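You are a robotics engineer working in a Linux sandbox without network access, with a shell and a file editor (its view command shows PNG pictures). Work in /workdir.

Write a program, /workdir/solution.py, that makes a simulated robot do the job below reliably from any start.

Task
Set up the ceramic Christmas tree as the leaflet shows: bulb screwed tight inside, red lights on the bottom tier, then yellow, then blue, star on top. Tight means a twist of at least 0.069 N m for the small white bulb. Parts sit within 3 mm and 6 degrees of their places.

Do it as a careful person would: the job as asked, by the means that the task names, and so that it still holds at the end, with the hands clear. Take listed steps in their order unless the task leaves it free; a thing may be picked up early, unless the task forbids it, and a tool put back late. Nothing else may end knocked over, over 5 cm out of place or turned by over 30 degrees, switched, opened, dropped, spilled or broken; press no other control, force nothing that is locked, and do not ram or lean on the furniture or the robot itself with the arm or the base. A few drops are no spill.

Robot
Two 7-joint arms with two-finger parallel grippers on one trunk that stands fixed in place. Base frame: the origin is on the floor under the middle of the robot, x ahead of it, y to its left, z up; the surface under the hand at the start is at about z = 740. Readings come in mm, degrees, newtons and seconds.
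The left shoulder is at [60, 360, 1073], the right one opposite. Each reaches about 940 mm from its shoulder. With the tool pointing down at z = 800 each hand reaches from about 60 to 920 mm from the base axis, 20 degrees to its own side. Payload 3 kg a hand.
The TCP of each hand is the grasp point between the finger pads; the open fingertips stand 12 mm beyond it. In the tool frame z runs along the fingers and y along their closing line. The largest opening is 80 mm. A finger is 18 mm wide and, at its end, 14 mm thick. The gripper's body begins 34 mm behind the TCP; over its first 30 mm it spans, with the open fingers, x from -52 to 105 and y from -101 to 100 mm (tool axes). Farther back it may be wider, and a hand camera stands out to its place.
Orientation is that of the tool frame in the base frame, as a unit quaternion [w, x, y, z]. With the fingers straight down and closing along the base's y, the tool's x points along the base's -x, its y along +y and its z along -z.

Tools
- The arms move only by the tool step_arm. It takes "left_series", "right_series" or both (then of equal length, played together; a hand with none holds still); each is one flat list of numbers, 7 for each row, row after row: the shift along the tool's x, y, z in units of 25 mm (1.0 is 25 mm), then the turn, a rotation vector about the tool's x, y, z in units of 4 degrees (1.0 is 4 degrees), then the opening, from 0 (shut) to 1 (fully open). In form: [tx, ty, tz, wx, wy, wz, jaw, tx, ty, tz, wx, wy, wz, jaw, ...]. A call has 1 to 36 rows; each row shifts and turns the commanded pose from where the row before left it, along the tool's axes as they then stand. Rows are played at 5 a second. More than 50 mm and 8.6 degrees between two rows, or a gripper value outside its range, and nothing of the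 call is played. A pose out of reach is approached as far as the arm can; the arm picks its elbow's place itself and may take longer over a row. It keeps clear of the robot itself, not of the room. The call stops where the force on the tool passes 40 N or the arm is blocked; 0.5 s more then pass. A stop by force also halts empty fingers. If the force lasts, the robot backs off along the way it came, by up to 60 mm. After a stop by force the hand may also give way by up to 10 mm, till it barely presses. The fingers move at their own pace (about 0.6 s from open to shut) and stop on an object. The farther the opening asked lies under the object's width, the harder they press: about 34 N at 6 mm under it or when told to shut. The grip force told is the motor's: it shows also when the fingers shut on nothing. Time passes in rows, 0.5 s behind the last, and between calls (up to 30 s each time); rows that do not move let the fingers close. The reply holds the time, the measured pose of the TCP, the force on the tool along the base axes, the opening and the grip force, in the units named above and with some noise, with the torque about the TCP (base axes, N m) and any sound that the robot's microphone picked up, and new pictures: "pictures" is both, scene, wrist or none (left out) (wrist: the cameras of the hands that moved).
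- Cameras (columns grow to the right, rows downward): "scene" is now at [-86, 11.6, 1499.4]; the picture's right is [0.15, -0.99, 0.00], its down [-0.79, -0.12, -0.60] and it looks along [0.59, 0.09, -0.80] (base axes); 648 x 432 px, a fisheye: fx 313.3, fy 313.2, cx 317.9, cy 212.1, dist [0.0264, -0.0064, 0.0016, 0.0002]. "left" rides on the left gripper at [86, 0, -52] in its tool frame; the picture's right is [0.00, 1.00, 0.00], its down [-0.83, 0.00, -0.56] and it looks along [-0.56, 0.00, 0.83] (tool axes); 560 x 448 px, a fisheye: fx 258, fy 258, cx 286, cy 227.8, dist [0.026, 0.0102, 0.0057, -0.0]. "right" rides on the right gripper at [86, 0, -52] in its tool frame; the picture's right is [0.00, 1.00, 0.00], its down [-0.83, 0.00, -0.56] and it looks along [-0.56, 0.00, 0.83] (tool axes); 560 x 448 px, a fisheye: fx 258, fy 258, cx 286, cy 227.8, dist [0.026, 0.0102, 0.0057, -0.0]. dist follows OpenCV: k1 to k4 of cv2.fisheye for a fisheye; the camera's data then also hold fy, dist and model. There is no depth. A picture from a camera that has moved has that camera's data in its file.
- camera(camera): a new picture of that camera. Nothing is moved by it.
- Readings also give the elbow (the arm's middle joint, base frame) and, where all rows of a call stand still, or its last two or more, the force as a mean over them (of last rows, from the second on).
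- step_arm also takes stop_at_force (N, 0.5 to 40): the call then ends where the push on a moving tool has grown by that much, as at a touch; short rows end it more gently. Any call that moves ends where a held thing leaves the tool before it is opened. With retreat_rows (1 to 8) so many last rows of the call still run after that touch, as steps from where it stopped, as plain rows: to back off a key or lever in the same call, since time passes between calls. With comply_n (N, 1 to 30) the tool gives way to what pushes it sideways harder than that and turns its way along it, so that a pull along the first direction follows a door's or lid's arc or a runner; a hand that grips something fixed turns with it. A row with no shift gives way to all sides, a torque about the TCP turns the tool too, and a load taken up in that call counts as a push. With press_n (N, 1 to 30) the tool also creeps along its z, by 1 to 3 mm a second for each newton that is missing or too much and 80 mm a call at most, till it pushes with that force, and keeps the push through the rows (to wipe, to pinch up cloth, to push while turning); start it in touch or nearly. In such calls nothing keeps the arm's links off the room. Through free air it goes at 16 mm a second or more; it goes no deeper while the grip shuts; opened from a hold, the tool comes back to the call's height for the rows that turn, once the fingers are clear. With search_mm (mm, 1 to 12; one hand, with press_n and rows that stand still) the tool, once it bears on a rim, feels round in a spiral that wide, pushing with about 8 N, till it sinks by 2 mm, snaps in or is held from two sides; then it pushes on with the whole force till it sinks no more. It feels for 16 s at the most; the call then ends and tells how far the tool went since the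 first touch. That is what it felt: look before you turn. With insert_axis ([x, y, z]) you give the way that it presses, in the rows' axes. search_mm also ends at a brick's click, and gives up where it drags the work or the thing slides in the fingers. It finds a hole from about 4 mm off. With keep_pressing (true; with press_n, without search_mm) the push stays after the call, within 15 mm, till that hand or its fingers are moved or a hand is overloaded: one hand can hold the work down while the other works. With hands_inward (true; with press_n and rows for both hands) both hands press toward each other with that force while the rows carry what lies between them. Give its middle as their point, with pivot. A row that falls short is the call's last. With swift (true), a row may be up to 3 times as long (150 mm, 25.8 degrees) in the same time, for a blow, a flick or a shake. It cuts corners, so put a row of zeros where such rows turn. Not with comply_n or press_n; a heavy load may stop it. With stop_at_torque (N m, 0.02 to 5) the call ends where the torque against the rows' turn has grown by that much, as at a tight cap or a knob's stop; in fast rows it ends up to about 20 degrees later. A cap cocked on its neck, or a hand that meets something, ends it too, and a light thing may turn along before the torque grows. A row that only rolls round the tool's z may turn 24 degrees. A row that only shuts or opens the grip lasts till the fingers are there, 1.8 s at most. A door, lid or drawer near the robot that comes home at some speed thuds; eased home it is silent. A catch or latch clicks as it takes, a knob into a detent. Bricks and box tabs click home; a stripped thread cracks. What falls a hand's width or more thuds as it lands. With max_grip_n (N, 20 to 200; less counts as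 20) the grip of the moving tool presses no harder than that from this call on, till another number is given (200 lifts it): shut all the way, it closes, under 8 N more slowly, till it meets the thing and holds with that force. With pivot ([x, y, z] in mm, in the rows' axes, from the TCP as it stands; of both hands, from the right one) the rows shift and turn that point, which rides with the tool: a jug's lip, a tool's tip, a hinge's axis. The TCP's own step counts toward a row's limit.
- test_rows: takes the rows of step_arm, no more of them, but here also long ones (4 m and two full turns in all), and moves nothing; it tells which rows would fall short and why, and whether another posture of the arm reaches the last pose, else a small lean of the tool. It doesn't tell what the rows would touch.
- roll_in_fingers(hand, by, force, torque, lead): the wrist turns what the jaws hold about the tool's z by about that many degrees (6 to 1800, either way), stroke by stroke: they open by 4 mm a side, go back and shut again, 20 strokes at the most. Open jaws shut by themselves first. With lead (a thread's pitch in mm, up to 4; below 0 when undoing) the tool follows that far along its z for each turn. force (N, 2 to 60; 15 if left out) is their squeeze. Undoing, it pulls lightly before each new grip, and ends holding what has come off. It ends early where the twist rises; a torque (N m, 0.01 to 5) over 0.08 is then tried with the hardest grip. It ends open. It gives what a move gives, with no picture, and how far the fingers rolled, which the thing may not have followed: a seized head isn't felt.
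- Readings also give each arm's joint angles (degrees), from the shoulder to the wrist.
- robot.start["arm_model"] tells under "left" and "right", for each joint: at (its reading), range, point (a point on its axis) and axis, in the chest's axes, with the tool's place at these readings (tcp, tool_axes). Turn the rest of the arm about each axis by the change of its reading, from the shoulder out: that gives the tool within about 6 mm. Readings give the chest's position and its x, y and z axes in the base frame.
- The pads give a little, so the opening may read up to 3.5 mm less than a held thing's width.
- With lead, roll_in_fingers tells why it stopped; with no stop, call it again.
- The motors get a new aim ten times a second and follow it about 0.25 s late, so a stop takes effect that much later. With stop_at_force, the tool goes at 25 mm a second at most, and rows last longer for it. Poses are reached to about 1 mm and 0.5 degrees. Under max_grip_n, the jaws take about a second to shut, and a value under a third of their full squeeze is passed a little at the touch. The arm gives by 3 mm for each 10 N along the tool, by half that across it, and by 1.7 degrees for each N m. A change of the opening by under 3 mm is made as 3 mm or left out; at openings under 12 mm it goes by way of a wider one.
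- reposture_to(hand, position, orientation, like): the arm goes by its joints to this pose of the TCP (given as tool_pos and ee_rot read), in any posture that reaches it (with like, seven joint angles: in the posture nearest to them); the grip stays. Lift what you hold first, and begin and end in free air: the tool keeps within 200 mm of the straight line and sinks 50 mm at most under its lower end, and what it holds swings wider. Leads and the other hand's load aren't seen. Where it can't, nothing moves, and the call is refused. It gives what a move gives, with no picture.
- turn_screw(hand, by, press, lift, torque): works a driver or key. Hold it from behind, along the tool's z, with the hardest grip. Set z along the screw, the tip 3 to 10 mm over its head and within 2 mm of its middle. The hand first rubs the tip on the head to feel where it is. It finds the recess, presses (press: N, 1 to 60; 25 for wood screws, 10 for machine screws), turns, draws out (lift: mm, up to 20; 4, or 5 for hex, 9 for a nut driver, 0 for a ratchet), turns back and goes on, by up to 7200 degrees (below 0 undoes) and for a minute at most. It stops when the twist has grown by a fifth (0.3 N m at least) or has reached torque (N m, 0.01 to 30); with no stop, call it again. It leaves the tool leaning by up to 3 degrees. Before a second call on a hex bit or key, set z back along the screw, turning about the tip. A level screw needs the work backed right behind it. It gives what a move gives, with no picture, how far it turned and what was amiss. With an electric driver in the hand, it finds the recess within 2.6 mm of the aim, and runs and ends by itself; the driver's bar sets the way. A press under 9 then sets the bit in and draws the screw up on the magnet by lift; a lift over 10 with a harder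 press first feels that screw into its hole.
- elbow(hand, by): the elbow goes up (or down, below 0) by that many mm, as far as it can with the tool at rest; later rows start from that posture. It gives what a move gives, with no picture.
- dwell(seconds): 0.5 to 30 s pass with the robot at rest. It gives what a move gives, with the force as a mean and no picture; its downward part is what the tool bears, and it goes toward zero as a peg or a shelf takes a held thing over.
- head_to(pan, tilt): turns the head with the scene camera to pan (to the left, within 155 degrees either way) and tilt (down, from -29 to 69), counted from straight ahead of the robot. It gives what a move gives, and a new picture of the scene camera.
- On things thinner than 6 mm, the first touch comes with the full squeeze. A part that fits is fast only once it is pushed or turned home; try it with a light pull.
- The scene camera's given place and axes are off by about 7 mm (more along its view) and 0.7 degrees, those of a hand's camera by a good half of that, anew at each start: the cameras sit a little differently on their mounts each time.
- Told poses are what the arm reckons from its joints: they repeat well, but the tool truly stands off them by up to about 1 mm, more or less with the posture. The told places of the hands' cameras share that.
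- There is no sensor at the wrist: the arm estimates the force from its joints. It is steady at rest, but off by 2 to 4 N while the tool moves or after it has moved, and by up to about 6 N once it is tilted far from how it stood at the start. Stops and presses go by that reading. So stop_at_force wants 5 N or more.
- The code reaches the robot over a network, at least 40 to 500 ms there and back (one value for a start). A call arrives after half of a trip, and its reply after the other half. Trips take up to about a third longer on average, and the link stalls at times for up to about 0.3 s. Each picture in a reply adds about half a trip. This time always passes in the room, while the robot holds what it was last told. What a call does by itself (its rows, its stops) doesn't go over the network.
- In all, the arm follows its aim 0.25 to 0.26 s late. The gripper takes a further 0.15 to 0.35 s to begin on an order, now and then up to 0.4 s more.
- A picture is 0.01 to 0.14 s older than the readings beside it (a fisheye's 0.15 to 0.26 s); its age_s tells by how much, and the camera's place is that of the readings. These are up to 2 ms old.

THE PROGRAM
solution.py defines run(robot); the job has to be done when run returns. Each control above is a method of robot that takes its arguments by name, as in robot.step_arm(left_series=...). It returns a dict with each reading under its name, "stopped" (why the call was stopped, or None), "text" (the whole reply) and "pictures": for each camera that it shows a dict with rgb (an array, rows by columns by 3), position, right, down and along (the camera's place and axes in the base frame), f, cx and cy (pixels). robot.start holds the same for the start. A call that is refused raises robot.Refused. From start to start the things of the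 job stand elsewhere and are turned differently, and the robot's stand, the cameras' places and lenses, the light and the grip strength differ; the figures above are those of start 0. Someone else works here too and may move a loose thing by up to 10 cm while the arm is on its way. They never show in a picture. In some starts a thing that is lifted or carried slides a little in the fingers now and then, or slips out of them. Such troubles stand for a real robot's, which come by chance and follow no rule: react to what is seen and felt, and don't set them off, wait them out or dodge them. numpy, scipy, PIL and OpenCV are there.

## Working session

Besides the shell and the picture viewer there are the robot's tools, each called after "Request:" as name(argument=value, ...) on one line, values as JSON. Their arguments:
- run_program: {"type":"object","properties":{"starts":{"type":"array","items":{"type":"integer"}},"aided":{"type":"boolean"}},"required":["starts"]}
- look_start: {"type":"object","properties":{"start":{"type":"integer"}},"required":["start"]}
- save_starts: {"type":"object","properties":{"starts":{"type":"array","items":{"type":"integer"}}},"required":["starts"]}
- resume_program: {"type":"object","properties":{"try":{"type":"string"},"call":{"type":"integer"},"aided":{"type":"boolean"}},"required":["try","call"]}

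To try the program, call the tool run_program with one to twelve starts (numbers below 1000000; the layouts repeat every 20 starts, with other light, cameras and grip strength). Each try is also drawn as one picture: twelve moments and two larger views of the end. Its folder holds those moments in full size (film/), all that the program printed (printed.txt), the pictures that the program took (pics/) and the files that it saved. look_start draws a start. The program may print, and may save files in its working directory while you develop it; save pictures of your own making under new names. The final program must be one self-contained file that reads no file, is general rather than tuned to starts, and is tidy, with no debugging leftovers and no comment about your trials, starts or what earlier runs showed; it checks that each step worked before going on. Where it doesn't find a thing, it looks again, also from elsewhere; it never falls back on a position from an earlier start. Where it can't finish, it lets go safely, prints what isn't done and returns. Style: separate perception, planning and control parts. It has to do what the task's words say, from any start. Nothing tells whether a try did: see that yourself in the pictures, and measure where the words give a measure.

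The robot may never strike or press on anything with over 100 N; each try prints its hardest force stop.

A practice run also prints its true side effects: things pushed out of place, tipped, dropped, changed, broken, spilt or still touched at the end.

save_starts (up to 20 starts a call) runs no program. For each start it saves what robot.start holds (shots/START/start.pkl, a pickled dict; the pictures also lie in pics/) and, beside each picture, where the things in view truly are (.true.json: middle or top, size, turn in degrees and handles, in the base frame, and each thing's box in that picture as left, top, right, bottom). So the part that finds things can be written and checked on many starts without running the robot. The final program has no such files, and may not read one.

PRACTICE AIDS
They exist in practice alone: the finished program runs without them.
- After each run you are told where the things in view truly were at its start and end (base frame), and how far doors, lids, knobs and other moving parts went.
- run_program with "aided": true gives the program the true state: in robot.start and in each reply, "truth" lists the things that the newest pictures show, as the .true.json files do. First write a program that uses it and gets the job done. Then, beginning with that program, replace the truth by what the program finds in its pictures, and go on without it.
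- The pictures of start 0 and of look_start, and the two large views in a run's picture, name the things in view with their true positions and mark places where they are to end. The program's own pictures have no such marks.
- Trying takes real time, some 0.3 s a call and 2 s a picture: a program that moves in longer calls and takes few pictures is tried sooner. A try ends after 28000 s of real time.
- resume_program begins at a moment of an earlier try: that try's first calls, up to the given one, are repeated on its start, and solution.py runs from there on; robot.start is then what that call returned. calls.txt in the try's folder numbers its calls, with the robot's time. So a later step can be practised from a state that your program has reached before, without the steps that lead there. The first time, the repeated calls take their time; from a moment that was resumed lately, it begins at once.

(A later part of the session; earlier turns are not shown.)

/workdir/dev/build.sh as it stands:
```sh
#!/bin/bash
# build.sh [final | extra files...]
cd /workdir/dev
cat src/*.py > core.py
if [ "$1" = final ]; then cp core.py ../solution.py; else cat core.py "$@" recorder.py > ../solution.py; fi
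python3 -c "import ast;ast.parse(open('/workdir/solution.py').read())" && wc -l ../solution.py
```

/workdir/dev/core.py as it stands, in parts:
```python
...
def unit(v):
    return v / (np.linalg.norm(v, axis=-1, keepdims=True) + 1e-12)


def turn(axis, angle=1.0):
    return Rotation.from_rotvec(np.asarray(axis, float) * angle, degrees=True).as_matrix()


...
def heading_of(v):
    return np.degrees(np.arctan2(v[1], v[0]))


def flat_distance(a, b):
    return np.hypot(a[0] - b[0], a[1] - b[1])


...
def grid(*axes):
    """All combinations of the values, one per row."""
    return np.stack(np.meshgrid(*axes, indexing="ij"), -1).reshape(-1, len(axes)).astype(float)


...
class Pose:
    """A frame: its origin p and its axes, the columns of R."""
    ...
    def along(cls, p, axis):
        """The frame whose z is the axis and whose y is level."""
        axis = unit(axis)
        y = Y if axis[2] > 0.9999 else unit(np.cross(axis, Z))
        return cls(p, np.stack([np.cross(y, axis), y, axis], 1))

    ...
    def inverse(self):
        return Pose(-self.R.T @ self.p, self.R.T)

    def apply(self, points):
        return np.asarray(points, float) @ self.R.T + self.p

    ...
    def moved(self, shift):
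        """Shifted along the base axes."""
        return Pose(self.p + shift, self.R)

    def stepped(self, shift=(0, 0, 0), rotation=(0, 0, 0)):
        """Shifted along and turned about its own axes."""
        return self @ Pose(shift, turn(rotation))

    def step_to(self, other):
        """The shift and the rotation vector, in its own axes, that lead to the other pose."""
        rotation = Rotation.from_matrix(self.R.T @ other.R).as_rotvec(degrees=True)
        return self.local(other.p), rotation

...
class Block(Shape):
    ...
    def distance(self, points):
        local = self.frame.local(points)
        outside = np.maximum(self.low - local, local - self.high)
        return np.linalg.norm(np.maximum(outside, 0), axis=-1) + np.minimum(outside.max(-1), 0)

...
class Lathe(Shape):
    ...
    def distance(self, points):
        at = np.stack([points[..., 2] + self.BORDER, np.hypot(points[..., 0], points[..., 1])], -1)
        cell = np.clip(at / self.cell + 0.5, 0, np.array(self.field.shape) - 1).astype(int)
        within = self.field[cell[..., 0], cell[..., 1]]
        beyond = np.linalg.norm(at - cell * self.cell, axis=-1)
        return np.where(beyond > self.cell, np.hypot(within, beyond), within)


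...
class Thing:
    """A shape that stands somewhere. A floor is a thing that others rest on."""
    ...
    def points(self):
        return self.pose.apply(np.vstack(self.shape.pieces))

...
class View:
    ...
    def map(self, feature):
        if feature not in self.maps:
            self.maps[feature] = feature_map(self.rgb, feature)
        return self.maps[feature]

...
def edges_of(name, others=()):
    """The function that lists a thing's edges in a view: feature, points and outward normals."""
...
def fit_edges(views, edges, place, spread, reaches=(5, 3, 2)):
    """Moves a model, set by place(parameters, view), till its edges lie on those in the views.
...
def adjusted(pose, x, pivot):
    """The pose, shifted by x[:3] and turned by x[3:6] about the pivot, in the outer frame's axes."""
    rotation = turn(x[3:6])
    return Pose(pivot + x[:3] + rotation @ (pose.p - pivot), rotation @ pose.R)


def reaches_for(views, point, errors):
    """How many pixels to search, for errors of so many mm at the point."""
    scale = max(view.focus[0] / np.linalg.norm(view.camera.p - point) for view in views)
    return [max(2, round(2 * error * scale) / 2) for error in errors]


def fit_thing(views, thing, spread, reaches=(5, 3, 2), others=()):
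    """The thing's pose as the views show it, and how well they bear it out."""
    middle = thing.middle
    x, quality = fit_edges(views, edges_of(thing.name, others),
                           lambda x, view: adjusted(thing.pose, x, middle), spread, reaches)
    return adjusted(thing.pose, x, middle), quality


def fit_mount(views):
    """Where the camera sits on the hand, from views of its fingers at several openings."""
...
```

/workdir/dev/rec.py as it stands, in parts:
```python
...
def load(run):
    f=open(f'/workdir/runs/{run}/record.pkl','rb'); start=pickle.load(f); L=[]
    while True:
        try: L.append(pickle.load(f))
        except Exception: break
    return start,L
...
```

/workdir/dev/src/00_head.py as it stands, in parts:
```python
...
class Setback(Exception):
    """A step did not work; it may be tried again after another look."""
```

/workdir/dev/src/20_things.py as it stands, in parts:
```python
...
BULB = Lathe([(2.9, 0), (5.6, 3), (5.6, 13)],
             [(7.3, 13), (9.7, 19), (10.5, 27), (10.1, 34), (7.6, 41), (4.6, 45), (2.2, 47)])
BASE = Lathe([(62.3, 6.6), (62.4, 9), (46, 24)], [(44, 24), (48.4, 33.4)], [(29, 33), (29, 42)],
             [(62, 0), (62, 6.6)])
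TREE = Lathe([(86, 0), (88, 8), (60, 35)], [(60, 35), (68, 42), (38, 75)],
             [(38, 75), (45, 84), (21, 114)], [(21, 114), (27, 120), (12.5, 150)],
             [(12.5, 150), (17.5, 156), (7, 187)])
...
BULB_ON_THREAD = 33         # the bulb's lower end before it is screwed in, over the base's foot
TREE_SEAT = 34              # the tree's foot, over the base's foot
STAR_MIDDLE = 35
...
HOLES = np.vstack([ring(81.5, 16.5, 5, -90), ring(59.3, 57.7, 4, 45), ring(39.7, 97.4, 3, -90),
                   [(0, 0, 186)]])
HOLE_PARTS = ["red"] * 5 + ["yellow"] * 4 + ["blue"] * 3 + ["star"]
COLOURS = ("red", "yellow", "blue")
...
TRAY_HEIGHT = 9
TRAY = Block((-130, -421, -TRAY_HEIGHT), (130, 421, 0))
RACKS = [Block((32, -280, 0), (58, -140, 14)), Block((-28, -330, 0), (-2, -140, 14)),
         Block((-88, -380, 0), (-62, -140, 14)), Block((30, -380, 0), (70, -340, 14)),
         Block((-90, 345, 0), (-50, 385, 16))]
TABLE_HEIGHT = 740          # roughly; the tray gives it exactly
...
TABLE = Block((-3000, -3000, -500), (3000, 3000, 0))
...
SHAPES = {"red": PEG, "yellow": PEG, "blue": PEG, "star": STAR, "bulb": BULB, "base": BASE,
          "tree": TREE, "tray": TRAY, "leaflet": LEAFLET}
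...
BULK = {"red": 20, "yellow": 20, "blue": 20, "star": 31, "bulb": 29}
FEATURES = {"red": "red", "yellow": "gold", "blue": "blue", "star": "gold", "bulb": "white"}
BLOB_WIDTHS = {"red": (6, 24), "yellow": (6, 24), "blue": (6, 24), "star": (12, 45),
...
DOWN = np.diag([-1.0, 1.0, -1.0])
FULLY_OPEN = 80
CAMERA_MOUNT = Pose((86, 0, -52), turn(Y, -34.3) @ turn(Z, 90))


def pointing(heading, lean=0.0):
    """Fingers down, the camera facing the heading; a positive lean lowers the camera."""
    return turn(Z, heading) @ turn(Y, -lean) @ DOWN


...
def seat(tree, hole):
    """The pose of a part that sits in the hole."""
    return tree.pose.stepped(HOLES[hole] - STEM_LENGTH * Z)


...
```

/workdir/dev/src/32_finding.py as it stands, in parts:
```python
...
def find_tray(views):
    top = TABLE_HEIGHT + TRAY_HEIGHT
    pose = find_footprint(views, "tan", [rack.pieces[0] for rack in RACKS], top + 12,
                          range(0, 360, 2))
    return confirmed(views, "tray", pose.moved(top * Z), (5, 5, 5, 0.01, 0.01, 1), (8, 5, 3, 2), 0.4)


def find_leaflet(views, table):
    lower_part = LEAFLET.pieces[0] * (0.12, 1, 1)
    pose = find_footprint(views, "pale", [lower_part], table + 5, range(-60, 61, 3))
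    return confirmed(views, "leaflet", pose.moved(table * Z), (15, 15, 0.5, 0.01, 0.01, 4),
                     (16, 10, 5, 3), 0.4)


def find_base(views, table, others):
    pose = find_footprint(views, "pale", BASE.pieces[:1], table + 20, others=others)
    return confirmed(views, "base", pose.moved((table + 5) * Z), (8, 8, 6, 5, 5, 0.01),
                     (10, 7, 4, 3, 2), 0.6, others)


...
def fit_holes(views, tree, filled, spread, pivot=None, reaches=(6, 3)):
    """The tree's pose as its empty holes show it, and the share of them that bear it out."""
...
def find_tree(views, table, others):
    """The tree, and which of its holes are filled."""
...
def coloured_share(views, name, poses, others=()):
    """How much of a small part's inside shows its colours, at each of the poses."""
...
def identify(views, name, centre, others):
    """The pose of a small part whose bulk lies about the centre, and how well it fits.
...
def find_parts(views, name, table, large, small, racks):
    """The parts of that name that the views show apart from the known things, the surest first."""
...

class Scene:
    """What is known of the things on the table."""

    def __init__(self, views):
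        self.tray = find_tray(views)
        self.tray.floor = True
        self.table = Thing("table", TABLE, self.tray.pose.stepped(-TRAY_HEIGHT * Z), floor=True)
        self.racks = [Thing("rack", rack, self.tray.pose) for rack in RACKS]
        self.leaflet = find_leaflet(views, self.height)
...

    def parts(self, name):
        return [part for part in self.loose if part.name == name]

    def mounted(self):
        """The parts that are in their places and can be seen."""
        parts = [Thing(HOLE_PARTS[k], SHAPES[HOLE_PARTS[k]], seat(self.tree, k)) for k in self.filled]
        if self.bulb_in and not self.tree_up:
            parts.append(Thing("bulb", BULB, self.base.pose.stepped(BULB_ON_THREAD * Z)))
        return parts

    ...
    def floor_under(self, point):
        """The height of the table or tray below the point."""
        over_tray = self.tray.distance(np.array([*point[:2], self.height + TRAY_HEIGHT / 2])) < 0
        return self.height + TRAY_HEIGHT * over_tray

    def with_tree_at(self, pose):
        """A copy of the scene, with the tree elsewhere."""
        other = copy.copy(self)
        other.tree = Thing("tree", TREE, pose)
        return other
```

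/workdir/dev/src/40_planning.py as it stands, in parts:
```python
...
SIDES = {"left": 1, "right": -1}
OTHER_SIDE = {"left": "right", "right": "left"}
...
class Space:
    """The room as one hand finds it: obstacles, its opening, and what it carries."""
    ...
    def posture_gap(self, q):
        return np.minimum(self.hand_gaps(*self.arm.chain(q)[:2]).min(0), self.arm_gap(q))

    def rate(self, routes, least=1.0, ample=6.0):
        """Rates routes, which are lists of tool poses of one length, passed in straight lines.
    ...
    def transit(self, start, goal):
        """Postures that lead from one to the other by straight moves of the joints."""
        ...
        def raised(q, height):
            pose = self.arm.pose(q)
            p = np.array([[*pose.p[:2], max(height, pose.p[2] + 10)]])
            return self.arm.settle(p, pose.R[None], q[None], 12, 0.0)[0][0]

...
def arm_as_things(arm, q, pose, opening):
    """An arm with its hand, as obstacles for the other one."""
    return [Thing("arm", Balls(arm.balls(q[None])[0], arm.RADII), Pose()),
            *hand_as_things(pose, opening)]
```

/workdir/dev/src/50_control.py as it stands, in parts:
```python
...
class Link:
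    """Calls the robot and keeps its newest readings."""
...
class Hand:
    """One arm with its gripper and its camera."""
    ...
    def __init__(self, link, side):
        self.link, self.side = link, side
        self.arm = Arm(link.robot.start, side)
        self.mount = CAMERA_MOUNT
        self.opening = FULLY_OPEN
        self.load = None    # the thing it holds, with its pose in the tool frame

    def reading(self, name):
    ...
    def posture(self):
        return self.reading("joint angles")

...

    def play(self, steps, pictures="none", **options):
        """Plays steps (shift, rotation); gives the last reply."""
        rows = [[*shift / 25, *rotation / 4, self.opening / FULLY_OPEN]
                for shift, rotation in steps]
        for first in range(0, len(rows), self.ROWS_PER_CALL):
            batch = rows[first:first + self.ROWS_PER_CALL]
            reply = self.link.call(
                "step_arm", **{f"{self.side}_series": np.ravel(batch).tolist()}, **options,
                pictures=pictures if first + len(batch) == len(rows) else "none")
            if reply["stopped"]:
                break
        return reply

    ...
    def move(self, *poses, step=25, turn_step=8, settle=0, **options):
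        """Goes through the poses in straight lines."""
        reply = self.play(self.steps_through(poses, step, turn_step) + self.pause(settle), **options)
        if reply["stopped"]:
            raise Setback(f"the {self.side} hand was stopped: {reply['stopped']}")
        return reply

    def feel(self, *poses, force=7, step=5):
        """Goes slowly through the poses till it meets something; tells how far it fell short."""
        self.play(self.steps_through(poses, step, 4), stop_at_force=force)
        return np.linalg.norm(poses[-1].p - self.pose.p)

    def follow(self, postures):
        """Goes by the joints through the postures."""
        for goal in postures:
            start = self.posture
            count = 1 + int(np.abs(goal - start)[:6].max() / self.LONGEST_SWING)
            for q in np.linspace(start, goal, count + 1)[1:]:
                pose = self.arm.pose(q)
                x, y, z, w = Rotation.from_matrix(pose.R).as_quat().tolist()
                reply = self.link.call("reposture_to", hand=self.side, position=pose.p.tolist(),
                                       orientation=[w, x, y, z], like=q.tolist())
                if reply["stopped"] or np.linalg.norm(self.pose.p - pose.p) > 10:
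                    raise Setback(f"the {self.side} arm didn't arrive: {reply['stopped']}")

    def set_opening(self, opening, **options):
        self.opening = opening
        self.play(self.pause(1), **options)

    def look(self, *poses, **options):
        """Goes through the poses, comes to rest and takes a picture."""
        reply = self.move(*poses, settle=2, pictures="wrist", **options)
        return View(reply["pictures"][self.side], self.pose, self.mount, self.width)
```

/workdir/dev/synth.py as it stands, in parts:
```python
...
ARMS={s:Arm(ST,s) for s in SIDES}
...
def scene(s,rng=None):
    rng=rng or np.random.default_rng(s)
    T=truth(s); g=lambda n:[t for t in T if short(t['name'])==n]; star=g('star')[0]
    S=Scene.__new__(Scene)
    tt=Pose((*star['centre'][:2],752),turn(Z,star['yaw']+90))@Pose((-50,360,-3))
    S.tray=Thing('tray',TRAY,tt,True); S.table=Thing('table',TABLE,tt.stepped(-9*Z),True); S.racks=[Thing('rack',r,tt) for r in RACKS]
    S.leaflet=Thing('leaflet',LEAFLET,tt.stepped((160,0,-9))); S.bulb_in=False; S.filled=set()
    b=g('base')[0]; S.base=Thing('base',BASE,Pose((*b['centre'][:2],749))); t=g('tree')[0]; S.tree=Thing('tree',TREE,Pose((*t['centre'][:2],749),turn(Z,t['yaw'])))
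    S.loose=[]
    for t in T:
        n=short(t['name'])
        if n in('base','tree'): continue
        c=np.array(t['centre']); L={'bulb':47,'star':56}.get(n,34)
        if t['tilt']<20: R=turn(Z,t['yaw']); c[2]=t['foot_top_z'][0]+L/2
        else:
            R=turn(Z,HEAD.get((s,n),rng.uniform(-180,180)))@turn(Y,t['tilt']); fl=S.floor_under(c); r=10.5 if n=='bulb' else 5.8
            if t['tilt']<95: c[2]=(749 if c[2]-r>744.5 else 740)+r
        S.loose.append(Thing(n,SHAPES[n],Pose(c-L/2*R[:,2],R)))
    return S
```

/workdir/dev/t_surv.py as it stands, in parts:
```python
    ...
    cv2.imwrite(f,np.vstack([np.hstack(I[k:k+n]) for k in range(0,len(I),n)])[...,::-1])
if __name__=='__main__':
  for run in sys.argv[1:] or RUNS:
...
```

```bash
cd /workdir/dev; cat > src/42_grips.py <<'E'
# ---- Grips, and the choice of hand, grip and place

class Grip:
    """A way to hold a thing: its pose in the tool frame and its width between the pads.

    The pads meet its axis at the height, that depth beyond the TCP. With a positive slant its
    lower end turns toward the hand's camera.
    """

    def __init__(self, width, height, depth, slant=0, roll=0, swing=0):
        R = turn(Z, swing) @ turn(Y, slant) @ DOWN @ turn(Z, roll)
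        self.pose = Pose(depth * Z - height * R[:, 2], R)
        self.width, self.height, self.opening = width, height, width + 9

    def centred(self, hold):
        """The thing's pose in the tool frame, once the pads have closed on it."""
        contact = hold.apply(self.height * Z)
        axis = unit(hold.axis * (1, 0, 1)) if abs(hold.axis[1]) < 0.5 else hold.axis
        return adjusted(hold, np.r_[-contact[1] * Y, np.degrees(np.cross(hold.axis, axis))], contact)


def light_grips(*ways):
    return [Grip(11.6, 20, depth, slant) for slant, depth in ways]


# Grips with which a part can be put in its place, and further ones that only serve to move it.
GRIPS = {**dict.fromkeys(COLOURS, light_grips((30, 8), (20, 8), (10, 8), (0, 8), (-70, 10),
                                              (-80, 8.5), (-90, 7), (-45, 8))),
         "bulb": [Grip(21, 27, 7, slant) for slant in (-70, -80, -90, 50, 30, 0, -45)],
         "star": [Grip(10, 33, 4, slant) for slant in (30, 15, 0, -30)]
         + [Grip(25, 22, 8, slant, roll=90) for slant in (-90, -80)]}
SPARE_GRIPS = {**dict.fromkeys(COLOURS, light_grips((80, 8.5), (70, 10), (-25, 8))
                               + [Grip(34, 17, 7, -90, swing=90)]),
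               "bulb": [Grip(21, 27, 10, slant) for slant in (90, 70, -70)]
               + [Grip(47, 24, 5, -90, swing=90)],
               "star": [Grip(25, 22, 8, 80, roll=90), Grip(56, 28, 8, -90, roll=90, swing=90)]}
CARRYING_GRIPS = {"tree": Grip(35, 156, 0), "base": Grip(58, 39, 8)}
SCREWING_GRIP = Grip(21, 32, 0)

# A way for a hand: to which goal, at what roll about the goal's axis, and through which poses.
# The last of them is the tool's pose at the goal; the posture is that for the first.
Way = collections.namedtuple("Way", "goal roll route score side posture", defaults=[None] * 3)


def back(tool, distance, up=0):
    """The tool drawn back along its fingers, and raised."""
    return tool.stepped(-distance * Z).moved(up * Z)


def pick_route(tool):
    return [back(tool, *step) for step in
            ((110, 0), (40, 0), (20, 0), (10, 0), (0, 50), (0, 25), (0, 10), (0, 0))]


def put_route(tool):
    return [back(tool, *step) for step in
            ((50, 80), (35, 35), (15, 22), (0, 14), (35, 0), (15, 0), (0, 0))]


def carry_route(tool, target, height):
    """From one pose to the other, at that height of the TCP."""
    first, last = (Pose((*pose.p[:2], height), R) for pose, R in
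                   ((tool, straightened(tool).R), (target, target.R)))
    shift, rotation = first.step_to(last)
    return [first.stepped(shift * k / 4, rotation * k / 4) for k in range(5)] + [target]


def straightened(pose):
    """The pose, turned so that its axis is plumb."""
    plumb = Z * np.sign(pose.axis[2])
    return Pose(pose.p, turn(np.degrees(np.cross(pose.axis, plumb))) @ pose.R)


def tool_for(goal, roll, hold):
    """The tool's pose when what it holds is at the goal, rolled about its own axis."""
    return goal.stepped(rotation=roll * Z) @ hold.inverse()


def best_of(ways):
    return max(filter(None, ways), key=lambda way: way.score, default=None)


class Planner:
    """Chooses among the ways to take and to place things, with the other arm at rest."""

    AMPLE = -1.5        # the score of a way that needs no bettering
    ROLLS = range(0, 360, 15)

    def __init__(self, arms, scene):
        self.arms, self.scene = arms, scene

    def choose(self, side, ways, opening, without=(), least=1.5, costs=0):
        """The best of the ways that keep the least gap to all things, or None."""
        if not ways:
            return None
        other = self.arms[OTHER_SIDE[side]]
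        resting = arm_as_things(other, other.rest, other.pose(other.rest), FULLY_OPEN)
        space = Space(self.arms[side], self.scene.things(without) + resting, opening)
        scores, postures = space.rate([way.route for way in ways], least)
        scores -= np.add(costs, [10 * abs(way.route[-1].R[2, 1]) for way in ways])
        k = scores.argmax()
        if np.isfinite(scores[k]):
            return ways[k]._replace(score=scores[k], side=side, posture=postures[k])
        return None

    def pick(self, side, part, grip, least=1.5, near=None):
        """The best way to grip the part from above; with near, only ways close to that pose."""
        if part.name == "star":
            frame, rolls = part.pose, (0, 180)
        else:
            frame, rolls = Pose.along(part.pose.p, part.pose.axis), self.ROLLS
        tools = {roll: tool_for(frame, roll, grip.pose) for roll in rolls}
        ways = [Way(part, roll, pick_route(tool)) for roll, tool in tools.items()
                if tool.axis[2] < -0.65 and not (near and np.linalg.norm(near.step_to(tool)[1]) > 25)]
        return self.choose(side, ways, grip.opening, [part], least)

    def picks(self, part, grips):
        """All ways to take the part, each with its grip."""
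        for grip, side in itertools.product(grips, self.arms):
            if pick := self.pick(side, part, grip):
                yield pick, grip

    def put(self, side, name, grip, hold=None, least=1.5):
        """The best way to set a small part into a place that is meant for it."""
        ways = [Way(key, roll, put_route(tool_for(place, roll, hold or grip.pose)))
                for key, place in self.scene.places(name).items()
                for roll in ((0, 180) if name == "star" else self.ROLLS)]
        return self.choose(side, ways, grip.opening, least=least)

    def direct_pick(self, part):
        """The best way to take the part so that it can be put in its place, with its grip."""
        best, grips = (-np.inf, None), GRIPS[part.name]
        for pick, grip in self.picks(part, grips):
            if put := self.put(pick.side, part.name, grip):
                score = pick.score + put.score - grips.index(grip) / 3
                if score > best[0]:
                    best = (score, (pick, grip))
                if score > 2 * self.AMPLE:
                    break
        return best[1]

    def any_pick(self, part):
        """The best way to take the part at all, with its grip."""
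        return max(self.picks(part, GRIPS[part.name] + SPARE_GRIPS[part.name]),
                   key=lambda pair: pair[0].score, default=None)

    def tree_turn(self, part):
        """A pose for the tree, turned so that the part can be put in, or None."""
        best = (-np.inf, None)
        for pick, grip in self.picks(part, GRIPS[part.name]):
            for angle in sorted(range(-165, 181, 15), key=abs)[1:]:
                pose = self.scene.tree.pose.stepped(rotation=angle * Z)
                put = Planner(self.arms, self.scene.with_tree_at(pose)).put(
                    pick.side, part.name, grip, least=2)
                if put and put.score - abs(angle) / 60 > best[0]:
                    best = (put.score - abs(angle) / 60, pose)
            if best[1]:
                break
        return best[1]

    def carry(self, thing, goals, lift):
        """The best way to carry the tree or the base, upright, to one of the poses."""
        grip, ways = CARRYING_GRIPS[thing.name], []
        for goal, roll in itertools.product(goals, self.ROLLS):
            tool, target = (tool_for(pose, roll, grip.pose) for pose in (thing.pose, goal))
            path = carry_route(tool, target, max(tool.p[2], target.p[2]) + lift)
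            ways.append(Way(goal, roll, [back(tool, 110), tool, *path]))
        return best_of(self.choose(side, ways, grip.opening, [thing]) for side in self.arms)

    def free_spots(self, thing, radius, room):
        """Level spots on the tray and the table with that room round a thing, the nearest first."""
        scene = self.scene
        local = grid(np.arange(-400, 131, 15), np.arange(-420, 421, 15), [0])
        beyond = (np.abs(local) - TRAY.high)[:, :2].max(1)
        local[:, 2] = -TRAY_HEIGHT * (beyond > 0)
        spots = scene.tray.pose.apply(local[(beyond < -min(radius, 50)) | (beyond > radius + 5)])
        spots = spots[spots[:, 0] > 300 + radius]
        for other, height in itertools.product(scene.things([thing]), (8, 25)):
            if not other.floor:
                spots = spots[other.distance(spots + height * Z) > radius + room]
        return spots[np.argsort(np.linalg.norm(spots - thing.pose.p, axis=1))]

    def aside(self, side, part, grip, hold):
        """The best way to put a part down where a hand has room on all sides.

        The part's pose tells where it is, and whether it is to stand or to lie.
        """
        spots = self.free_spots(part, 25, 20)
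        for thing, room in ((self.scene.base, 200), (self.scene.tree, 150), (self.scene.leaflet, 150)):
            spots = spots[thing.distance(spots + 10 * Z) > room]
        axis = part.pose.axis
        if part.pose.tilt < 45:
            level, headings = straightened(part.pose).R, range(0, 360, 30)
            offset = np.zeros(3)
        else:
            level = turn(Z, -heading_of(axis)) @ turn(unit(np.cross(Z, axis)), 90 - part.pose.tilt)
            level, headings = level @ part.pose.R, range(-90, 91, 30)
            offset = np.array([-BULK[part.name], 0, LYING_HEIGHTS[part.name]])
        goals = [(heading, Pose(spot, turn(Z, heading)) @ Pose(offset, level))
                 for spot in spots[:120:8] for heading in headings]
        ways = [Way(goal, 0, pick_route(goal.moved(Z) @ hold.inverse())) for _, goal in goals]
        costs = [(part.pose.tilt > 45) * abs(heading) / 60 for heading, _ in goals]
        return self.choose(side, ways, grip.opening, [part], costs=costs)

    def tree_aside(self, part):
        """The best way to set the tree down far from the part and clear of the base."""
        tree = self.scene.tree
        spots = [spot for spot in self.free_spots(tree, 90, 12)
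                 if flat_distance(spot, part.middle) > 280
                 and flat_distance(spot, self.scene.base.pose.p) > 200]
        goals = [Pose(spot, straightened(tree.pose).R) for spot in spots[:60:6]]
        return next(filter(None, (self.carry(tree, [goal], 90) for goal in goals)), None)

    def steadier_base(self):
        """A pose near by where the base stands more surely on the tray or off it, or None."""
        scene, base = self.scene, self.scene.base
        shifts = grid(*[np.arange(-40, 41, 5)] * 2, [0])
        shifts = shifts[np.argsort(np.linalg.norm(shifts, axis=1))]
        spots = base.pose.p + shifts[np.linalg.norm(shifts, axis=1) <= 40]
        beyond = (np.abs(scene.tray.pose.local(spots)) - TRAY.high)[:, :2].max(1)
        support = np.where(beyond > 65, 40, np.minimum(-beyond, 40))
        if support[0] > 30:
            return None
        for other in scene.things([base]):
            if not other.floor:
                support[other.distance(np.c_[spots[:, :2], np.full(len(spots), scene.height + 18)])
                        < 68] = -100
        best = spots[support.argmax()]
        if support.max() < max(support[0] + 10, 8):
            return None
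        return Pose((*best[:2], scene.floor_under(best)), straightened(base.pose).R)

    def parts_in_the_way(self):
        """The loose parts that would be out of reach with the tree on its base."""
        future = self.scene.with_tree_at(self.scene.tree_place())
        future.filled = set(range(len(HOLES) - 1))
        planner = Planner(self.arms, future)
        return [part for part in self.scene.loose
                if future.tree.distance(part.points()).min() < 8
                or not any(planner.picks(part, GRIPS[part.name] + SPARE_GRIPS[part.name]))]


E
cat > src/55_skills.py <<'E'
class Crew:
    """The two hands at work in the scene; only one of them is away from its rest at a time."""

    GENTLE, FIRM = 20, 200      # limits of the grip force
    UNSEEN = Thing("anything", TABLE, Pose((0, 0, TABLE_HEIGHT + 235)))
    SURVEY = [(400, 380, 0, 72), (610, 380, 0, 78), (610, 120, 0, 78), (400, 120, 0, 72)]
    FURTHER = [(500, 540, -30, 80), (720, 250, 0, 90), (670, 0, -45, 85), (450, 250, -60, 90)]

    def __init__(self, robot):
        link = Link(robot)
        self.hands = {side: Hand(link, side) for side in SIDES}
        self.arms = {side: hand.arm for side, hand in self.hands.items()}
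        self.scene = None
        self.random = np.random.default_rng(0)

    @property
    def planner(self):
        return Planner(self.arms, self.scene)

    def other(self, hand):
        return self.hands[OTHER_SIDE[hand.side]]

    # ---- Getting about

    def space(self, hand, keep_high=False):
        other = self.other(hand)
        things = arm_as_things(other.arm, other.posture, other.pose, other.width)
        things += self.scene.things([hand.load]) if self.scene else []
        things += [self.UNSEEN] if keep_high or not self.scene else []
        return Space(hand.arm, things, hand.width, hand.carried())

    def travel(self, hand, posture, keep_high=False):
        if np.abs(hand.posture - posture).max() > 1:
            hand.follow(self.space(hand, keep_high).transit(hand.posture, posture))

    def reach(self, hand, pose, keep_high=False):
        """Goes to the pose, if that can be done; tells whether it could."""
        scores, postures = self.space(hand, keep_high).rate([[pose]])
        if np.isfinite(scores[0]):
            self.travel(hand, postures[0], keep_high)
        return np.isfinite(scores[0])

    def park(self, hand):
        self.travel(hand, hand.arm.rest)

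    def begin(self, way, opening=None):
        """Brings a hand to the beginning of the way, and gives that hand."""
        hand = self.hands[way.side]
        self.park(self.other(hand))
        if opening:
            hand.set_opening(opening)
        self.travel(hand, way.posture)
        return hand

    def withdraw(self):
        """Takes the hands out of tight places, and to their rests."""
        for hand in self.hands.values():
            if self.space(hand).posture_gap(hand.posture[None])[0] < 15:
                if hand.load:
                    hand.feel(hand.pose.moved(40 * Z), force=12)
                else:
                    hand.set_opening(min(hand.width + 6, FULLY_OPEN))
                    hand.feel(back(hand.pose, 50), force=12)
        for hand in sorted(self.hands.values(), key=lambda hand: -hand.pose.p[2]):
            self.park(hand)

    # ---- Looking round

    def look_from(self, hand, x, y, heading, elevation):
        """Brings the camera high over the table; y and heading count toward the hand's side."""
        sign = SIDES[hand.side]
        R = pointing(sign * heading, 55.7 - elevation) @ CAMERA_MOUNT.R
        camera = Pose((x, sign * y, TABLE_HEIGHT + 395), R)
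        return self.reach(hand, camera @ CAMERA_MOUNT.inverse(), keep_high=True)

    def prepare(self):
        """Clears the view and finds how the cameras sit on the hands."""
        for hand in self.hands.values():
            hand.move(Pose((*hand.pose.p[:2], TABLE_HEIGHT + 380), hand.pose.R))
        for hand in self.hands.values():
            self.park(hand)
        for hand in self.hands.values():
            for y in (200, 330, 80):
                self.look_from(hand, 340, y, 0, 115)
                views = []
                for opening in (20, 50, 80):
                    hand.set_opening(opening)
                    views.append(hand.look())
                mount, quality = fit_mount(views)
                if quality > 0.6:
                    hand.mount = mount
                    break
            self.park(hand)

    def views_from(self, stations, scatter):
        views = []
        for hand in self.hands.values():
            if not hand.load:
                hand.set_opening(FULLY_OPEN)
            for station in stations:
                if self.look_from(hand, *station + scatter * self.random.uniform(-1, 1, 4)
                                  * (40, 40, 30, 5)):
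                    views.append(hand.look())
            self.park(hand)
        return views

    def survey(self):
        """Finds all things anew; looks from further places while any of them is missing."""
        views, trouble = [], None
        for stations, scatter in ((self.SURVEY, 0), (self.FURTHER, 0), (self.SURVEY, 1)):
            views += self.views_from(stations, scatter)
            try:
                self.scene = self.scene or Scene(views)
                self.scene.update(views, [hand.load for hand in self.hands.values() if hand.load])
                trouble = None
                if self.scene.complete():
                    break
            except Setback as setback:
                trouble = setback
        if trouble:
            raise trouble

    # ---- Small parts

    def take(self, pick, grip):
        """Picks a part up; gives the hand, or None if a closer look calls for another plan."""
        hand, part = self.begin(pick, grip.opening), pick.goal
        far, near = pick.route[:2]
        views = [hand.look(far)]
        self.scene.confirm(part, views)
        views.append(hand.look(near))
        self.scene.refind(part, views)
        pick = self.planner.pick(hand.side, part, grip, least=0.3, near=pick.route[-1])
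        if not pick:
            hand.move(far)
            return None
        tool = pick.route[-1]
        part.pose = tool @ grip.pose
        hand.move(back(tool, 30))
        if hand.feel(tool) > 3:
            raise Setback(f"the fingers met something at the {part.name} part")
        self.scene.refine(part, views + [hand.look()])
        hand.grasp(part, grip, self.GENTLE)
        self.scene.loose.remove(part)
        hand.move(tool.moved(20 * Z), step=6)
        hand.move(tool.moved(50 * Z))
        return hand

    def measure_hold(self, hand):
        """Shows the held part to the other hand's camera, to learn how it sits in the fingers."""
        observer, sign = self.other(hand), SIDES[hand.side]
        for place in ((400, 0, TABLE_HEIGHT + 320), (360, 0, TABLE_HEIGHT + 380)):
            shown = Pose(place, turn(X, -45 * sign) @ DOWN)
            if self.reach(hand, shown):
                break
        else:
            raise Setback("there is no room to inspect the part")
        watching = Pose(place, turn(X, 45 * sign) @ pointing(90 * sign)).stepped((25, 0, -65))
        holders = {}
        for pose in (shown, shown.stepped(rotation=180 * Z)):
            if self.reach(hand, pose) and self.reach(observer, watching):
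                own, view = hand.look(), observer.look()
                view.screens += own.screens
                holders.update({own: own.tool, view: own.tool})
            self.travel(observer, observer.arm.rest)
        hand.hold = search_hold(holders, hand.load.name, hand.hold, hand.grip.height)

    def has_slid(self, hand, views):
        return not holds_still(views, hand.load.name, hand.hold, hand.grip.height)

    def insert(self, hand):
        """Puts the held part into its place; tells whether there was a way to."""
        scene, part = self.scene, hand.load
        host = scene.base if part.name == "bulb" else scene.tree
        for attempt in range(4):
            put = self.planner.put(hand.side, part.name, hand.grip, hand.hold, least=0.3)
            if not put:
                return False
            self.begin(put)
            views = [hand.look(pose) for pose in put.route[:2]]
            scene.refind(host, views)
            if attempt > 0 or not self.has_slid(hand, views):
                tool = tool_for(scene.places(part.name)[put.goal], put.roll, hand.hold)
                far, near, _, above, *_ = route = put_route(tool)
                hand.move(*route[2:4], step=12)
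                if hand.feel(tool, force=6, step=3) < 3 and not self.has_slid(hand, [hand.look()]):
                    hand.release()
                    hand.move(back(tool, 35), step=10)
                    scene.accept(part.name, put.goal, [hand.look(near), hand.look(far)])
                    return True
                hand.move(above, step=6)
                hand.move(near, far)
            self.measure_hold(hand)
        raise Setback(f"the {part.name} part doesn't go in")

    def put_aside(self, hand):
        """Puts the held part down on a free spot."""
        part = hand.load
        way = self.planner.aside(hand.side, part, hand.grip, hand.hold)
        if not way:
            raise Setback(f"there is no room to put the {part.name} part down")
        self.begin(way)
        tool = way.route[-1]
        hand.move(tool.moved(50 * Z), tool.moved(12 * Z))
        hand.feel(tool.moved(-1.5 * Z), force=5, step=3)
        part.pose = way.goal
        hand.release()
        self.scene.loose.append(part)
        hand.move(way.route[2], step=8)
        self.scene.refind(part, [hand.look(pose) for pose in way.route[1::-1]])

    def screw_bulb(self):
        """Turns the bulb till it is tight, and feels whether it has gone all the way in."""
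        scene, grip = self.scene, SCREWING_GRIP
        bulb = Thing("bulb", BULB, scene.places("bulb")[None])
        bare = copy.copy(scene)
        bare.bulb_in = False
        way = best_of(Planner(self.arms, bare).pick(side, bulb, grip) for side in self.arms)
        if not way:
            raise Setback("no hand reaches the bulb in its socket")
        hand = self.begin(way, grip.opening + 4)
        scene.refind(scene.base, [hand.look(pose) for pose in way.route[:2]])
        tool = Pose(scene.base.pose.apply((BULB_ON_THREAD + grip.height) * Z), way.route[-1].R)
        hand.move(back(tool, 35))
        if hand.feel(tool) > 3:
            raise Setback("the fingers met something at the bulb")
        hand.set_opening(0, max_grip_n=self.GENTLE)
        if hand.width < grip.width - 5:
            scene.bulb_in = False
            raise Setback("the bulb is not in its socket")
        if not any(hand.twist(BULB_TORQUE, BULB_PITCH) for _ in range(4)):
            raise Setback("the bulb doesn't get tight")
        hand.move(back(tool, 40))
        hand.set_opening(0)
        top = scene.base.pose.p[2] + BULB_TIGHT + BULB.height
        hand.feel(Pose((*tool.p[:2], top + FINGERTIP - 6), tool.R), force=5, step=3)
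        proud = hand.pose.p[2] - FINGERTIP - top
        hand.move(way.route[0])
        if abs(proud) > 4:
            raise Setback("the bulb has not gone all the way in")

    # ---- The tree and the base

    def carry(self, thing, way, lift, on_base=False):
        """Carries the tree or the base along the way; the base is looked at first if it is the goal."""
        scene, grip, goal = self.scene, CARRYING_GRIPS[thing.name], way.goal
        hand = self.begin(way, grip.opening + 4)
        far, tool = way.route[:2]
        if on_base and not scene.tree_up:
            over = back(way.route[-1], 110)
            views = [hand.look(over), hand.look(over.stepped((40, 0, 30)))]
            scene.refind(scene.base, views)
            goal = Pose(scene.tree_place().p, goal.R)
        views = [hand.look(far)]
        scene.refind(thing, views)
        views.append(hand.look(back(tool_for(thing.pose, way.roll, grip.pose), 45)))
        scene.refind(thing, views)
        tool, origin = tool_for(thing.pose, way.roll, grip.pose), thing.pose
        hand.move(back(tool, 40))
        if hand.feel(tool) > 3:
            raise Setback(f"the fingers met something at the {thing.name}")
        hand.grasp(thing, grip, self.FIRM)
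        try:
            self.set_down(hand, goal, lift)
        except Setback:
            if hand.load:
                self.set_down(hand, origin, lift, exact=False)
            raise

    def set_down(self, hand, goal, lift, exact=True):
        """Brings the held tree or base to the goal, lets go of it and checks where it stands."""
        thing = hand.load
        target = goal @ hand.hold.inverse()
        path = carry_route(hand.pose, target, max(hand.pose.p[2], target.p[2]) + lift)
        hand.move(path[0], step=8)
        hand.move(*path[1:-1], step=14, turn_step=6)
        for _ in range(4):
            if thing.name == "tree":
                hand.hold = tree_in_hand(hand.look(), self.scene.filled, hand.hold)
            target = goal @ hand.hold.inverse()
            hand.move(target.moved(min(lift, 14) * Z), step=10)
            hand.feel(target.moved(-3 * Z), step=3)
            if hand.pose.p[2] < target.p[2] + 3 or not exact:
                break
            hand.move(target.moved(14 * Z), step=6)
        else:
            raise Setback(f"the {thing.name} doesn't go down into its place")
        thing.pose = hand.pose @ hand.hold
        hand.release()
        self.scene.refind(thing, [hand.look(back(target, distance), step=12) for distance in (45, 110)])


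E
cat > src/60_job.py <<'E'
# ======================================================================================
# The job
# ======================================================================================

class Job:
    """Works through the leaflet, and decides each step from the state of the scene."""

    MOST_STEPS, MOST_SETBACKS = 90, 14

    def __init__(self, robot):
        self.crew = Crew(robot)
        self.base_checked = self.bulb_tight = False

    def left_to_do(self):
        scene = self.crew.scene
        if not scene:
            return ["everything"]
        return (["bulb"] * (not self.bulb_tight) + ["tree"] * (not scene.tree_seated)
                + [name for name in (*COLOURS, "star") if scene.empty_holes(name)])

    def step(self):
        crew, scene, name = self.crew, self.crew.scene, self.left_to_do()[0]
        holder = next((hand for hand in crew.hands.values() if hand.load), None)
        if holder:
            if holder.load.name != name or not crew.insert(holder):
                crew.put_aside(holder)
        elif not self.base_checked:
            self.steady_base()
        elif name == "bulb" and scene.bulb_in:
            self.tighten_bulb()
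        elif name == "tree":
            self.set_tree()
        else:
            self.fetch(name)

    def carry(self, thing, goals, lift, on_base=False):
        way = self.crew.planner.carry(thing, goals, lift)
        if not way:
            raise Setback(f"no hand can carry the {thing.name}")
        self.crew.carry(thing, way, lift, on_base)

    def steady_base(self):
        """A base that hangs over the tray's edge is shifted a little."""
        if goal := self.crew.planner.steadier_base():
            self.carry(self.crew.scene.base, [goal], lift=12)
        self.base_checked = True

    def tighten_bulb(self):
        scene = self.crew.scene
        if flat_distance(scene.tree.pose.p, scene.base.pose.p) < 170:
            self.move_tree_from(scene.base)
        self.crew.screw_bulb()
        self.bulb_tight = True

    def move_tree_from(self, thing):
        way = self.crew.planner.tree_aside(thing)
        if not way:
            raise Setback("there is no room to set the tree aside")
        self.crew.carry(self.crew.scene.tree, way, lift=90)

    def move_aside(self, part):
        """Moves a part to a spot where it is easy to take; the tree may have to make room first."""
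        if found := self.crew.planner.any_pick(part):
            if hand := self.crew.take(*found):
                self.crew.put_aside(hand)
        elif flat_distance(part.middle, self.crew.scene.tree.pose.p) < 270:
            self.move_tree_from(part)
        else:
            raise Setback(f"no hand can take the {part.name} part")

    def set_tree(self):
        scene = self.crew.scene
        for part in self.crew.planner.parts_in_the_way():
            if (self.crew.planner.any_pick(part)
                    or flat_distance(part.middle, scene.tree.pose.p) < 270):
                return self.move_aside(part)
        place = scene.tree_place()
        self.carry(scene.tree, [place.stepped(rotation=angle * Z) for angle in (0, -40, 40)],
                   lift=55, on_base=True)

    def fetch(self, name):
        """Picks up a part of that name, or else makes that possible."""
        scene, planner = self.crew.scene, self.crew.planner
        parts = sorted(scene.parts(name), key=lambda part: -part.pose.tilt)
        if not parts:
            raise Setback(f"no {name} part is in sight")
        for part in parts:
            if found := planner.direct_pick(part):
                return self.crew.take(*found)
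        for part in parts if name != "bulb" else []:
            if pose := planner.tree_turn(part):
                return self.carry(scene.tree, [pose], lift=3, on_base=True)
        self.move_aside(parts[0])

    def run(self):
        """Steps on till a last survey finds all in place, or till it has tried long enough."""
        crew, setbacks, surveyed = self.crew, 0, False
        crew.prepare()
        must_look = True
        for _ in range(self.MOST_STEPS):
            try:
                if must_look:
                    crew.withdraw()
                    crew.survey()
                    must_look, surveyed = False, True
                elif self.left_to_do():
                    surveyed = False
                    self.step()
                elif surveyed:
                    return
                else:
                    must_look = True
            except Setback as setback:
                print(f"Looking again: {setback}.")
                setbacks, must_look = setbacks + 1, True
                if setbacks > self.MOST_SETBACKS:
                    break
        self.give_up()

    def give_up(self):
        crew = self.crew
        try:
            for hand in crew.hands.values():
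                if hand.load:
                    crew.put_aside(hand)
            crew.withdraw()
        except Setback as setback:
            print(f"Could not clear away: {setback}.")
        print("Not done:", ", ".join(self.left_to_do()) or "the last check")


def run(robot):
    Job(robot).run()
E
python3 - <<'E'
f='src/20_things.py'; s=open(f).read()
s=s.replace('''TREE_SEAT = 34 ''','''BULB_TIGHT = 25             # and afterwards
BULB_PITCH = 2.5
BULB_TORQUE = 0.1           # N m: well over what is asked, and too little to spin the base
TREE_SEAT = 34 ''')
s=s.replace('''FEATURES = {''','''LYING_HEIGHTS = {"red": 5.8, "yellow": 5.8, "blue": 5.8, "star": 5, "bulb": 10.5}
FEATURES = {''')
s=s.replace('FULLY_OPEN = 80\n','FULLY_OPEN = 80\nFINGERTIP = 12              # beyond the TCP\n')
open(f,'w').write(s)

f='src/50_control.py'; s=open(f).read()
s=s.replace('''        self.load = None    # the thing it holds, with its pose in the tool frame
''','''        self.load = self.grip = None    # the thing it holds, and how
        self.hold = None                # that thing's pose in the tool frame
''')
s=s.replace('''    def play(self, steps''','''    def carried(self):
        """What it holds, in the tool frame."""
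        return self.load and Thing(self.load.name, self.load.shape, self.hold)

    def call(self, tool, **arguments):
        reply = self.link.call(tool, **arguments)
        if self.load and self.width < 2:
            name, self.load = self.load.name, None
            raise Setback(f"the {name} part slipped out of the fingers")
        return reply

    def play(self, steps''')
s=s.replace('''reply = self.link.call(
                "step_arm"''','''reply = self.call(
                "step_arm"''').replace('''reply = self.link.call("reposture_to", hand=self.side, position=pose.p.tolist(),
                                       orientation''','''reply = self.call("reposture_to", hand=self.side, position=pose.p.tolist(),
                                  orientation''')
s=s.replace('''    def look(self''','''    def grasp(self, thing, grip, force):
        """Shuts the fingers on the thing, and checks that they have it."""
        self.set_opening(0, max_grip_n=force)
        if not -4.5 < self.width - grip.width < 3:
            raise Setback(f"the fingers didn't get hold of the {thing.name} part")
        self.load, self.grip = thing, grip
        self.hold = grip.centred(self.pose.inverse() @ thing.pose)

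    def release(self):
        self.load = None
        self.set_opening(self.grip.opening)

    def twist(self, torque, pitch):
        """Screws in what is between the fingers; tells whether the torque was reached."""
        reply = self.call("roll_in_fingers", hand=self.side, by=1800, force=15, torque=torque,
                          lead=pitch)
        self.opening = self.width
        return "rose to the torque" in reply["text"]

    def look(self''')
open(f,'w').write(s)

f='src/32_finding.py'; s=open(f).read()
a=s.index('class Scene:')
s=s[:a]+'''# ---- Things in the hand

def fit_hold(holders, name, hold, height, spread, errors):
    """How a part sits in the fingers, and how well the views bear that out.

    The holders give, for each view, the pose of the hand that holds the part. That pose is less
    sure in the views of the other hand.
    """
    def place(x, view):
        shift = np.zeros(3) if view.tool is holders[view] else x[6:]
        return holders[view].moved(shift) @ adjusted(hold, x, contact)

    contact, views = hold.apply(height * Z), list(holders)
    slide, swivel = spread
    x, quality = fit_edges(views, edges_of(name), place,
                           (slide, 0.3, slide, 0.5, swivel, 0.5, 2, 2, 2),
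                           reaches_for(views, holders[views[0]].apply(contact), errors))
    return adjusted(hold, x, contact), quality


def holds_still(views, name, hold, height):
    """Whether the hand's own views show the part where it is thought to be."""
    fitted, quality = fit_hold({view: view.tool for view in views}, name, hold, height, (2, 6),
                               (3, 2, 1))
    ends = np.outer((0, 2 * height), Z)
    return quality > 0.5 and np.linalg.norm(fitted.apply(ends) - hold.apply(ends), axis=1).max() < 3


def search_hold(holders, name, hold, height):
    """How a part sits in the fingers after it may have slid or swivelled a good deal."""
    contact = hold.apply(height * Z)
    guesses = [adjusted(hold, np.array([dx, 0, dz, 0, angle, 0]), contact) for dx, dz, angle in
               grid(np.arange(-9, 10, 3), np.arange(-9, 10, 3), np.arange(-60, 61, 12))]
    shares = sum(coloured_share([view], name, [holder @ guess for guess in guesses])
                 for view, holder in holders.items())
    starts = [hold] + [guesses[k] for k in np.argsort(-shares)[:5]]
    fitted, quality = max((fit_hold(holders, name, start, height, (4, 12), (4, 3, 1.5, 1))
                           for start in starts), key=lambda fit: fit[1])
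    if quality < 0.5:
        raise Setback(f"it can't be seen how the {name} part sits in the fingers")
    return fitted


def tree_in_hand(view, filled, hold):
    """How the tree hangs in the fingers."""
    tree = Thing("tree", TREE, view.tool @ hold)
    pose, quality = fit_holes([view], tree, filled, (1, 1, 2, 2, 2, 1), view.tool.p, (10, 5, 3))
    return view.tool.inverse() @ pose if quality > 0.5 else hold


class Scene:
    """What is known of the things on the table."""

    def __init__(self, views):
        """Finds the things that stay where they are; the others are left to update."""
        self.tray = find_tray(views)
        self.tray.floor = True
        self.table = Thing("table", TABLE, self.tray.pose.stepped(-TRAY_HEIGHT * Z), floor=True)
        self.racks = [Thing("rack", rack, self.tray.pose) for rack in RACKS]
        self.leaflet = find_leaflet(views, self.height)
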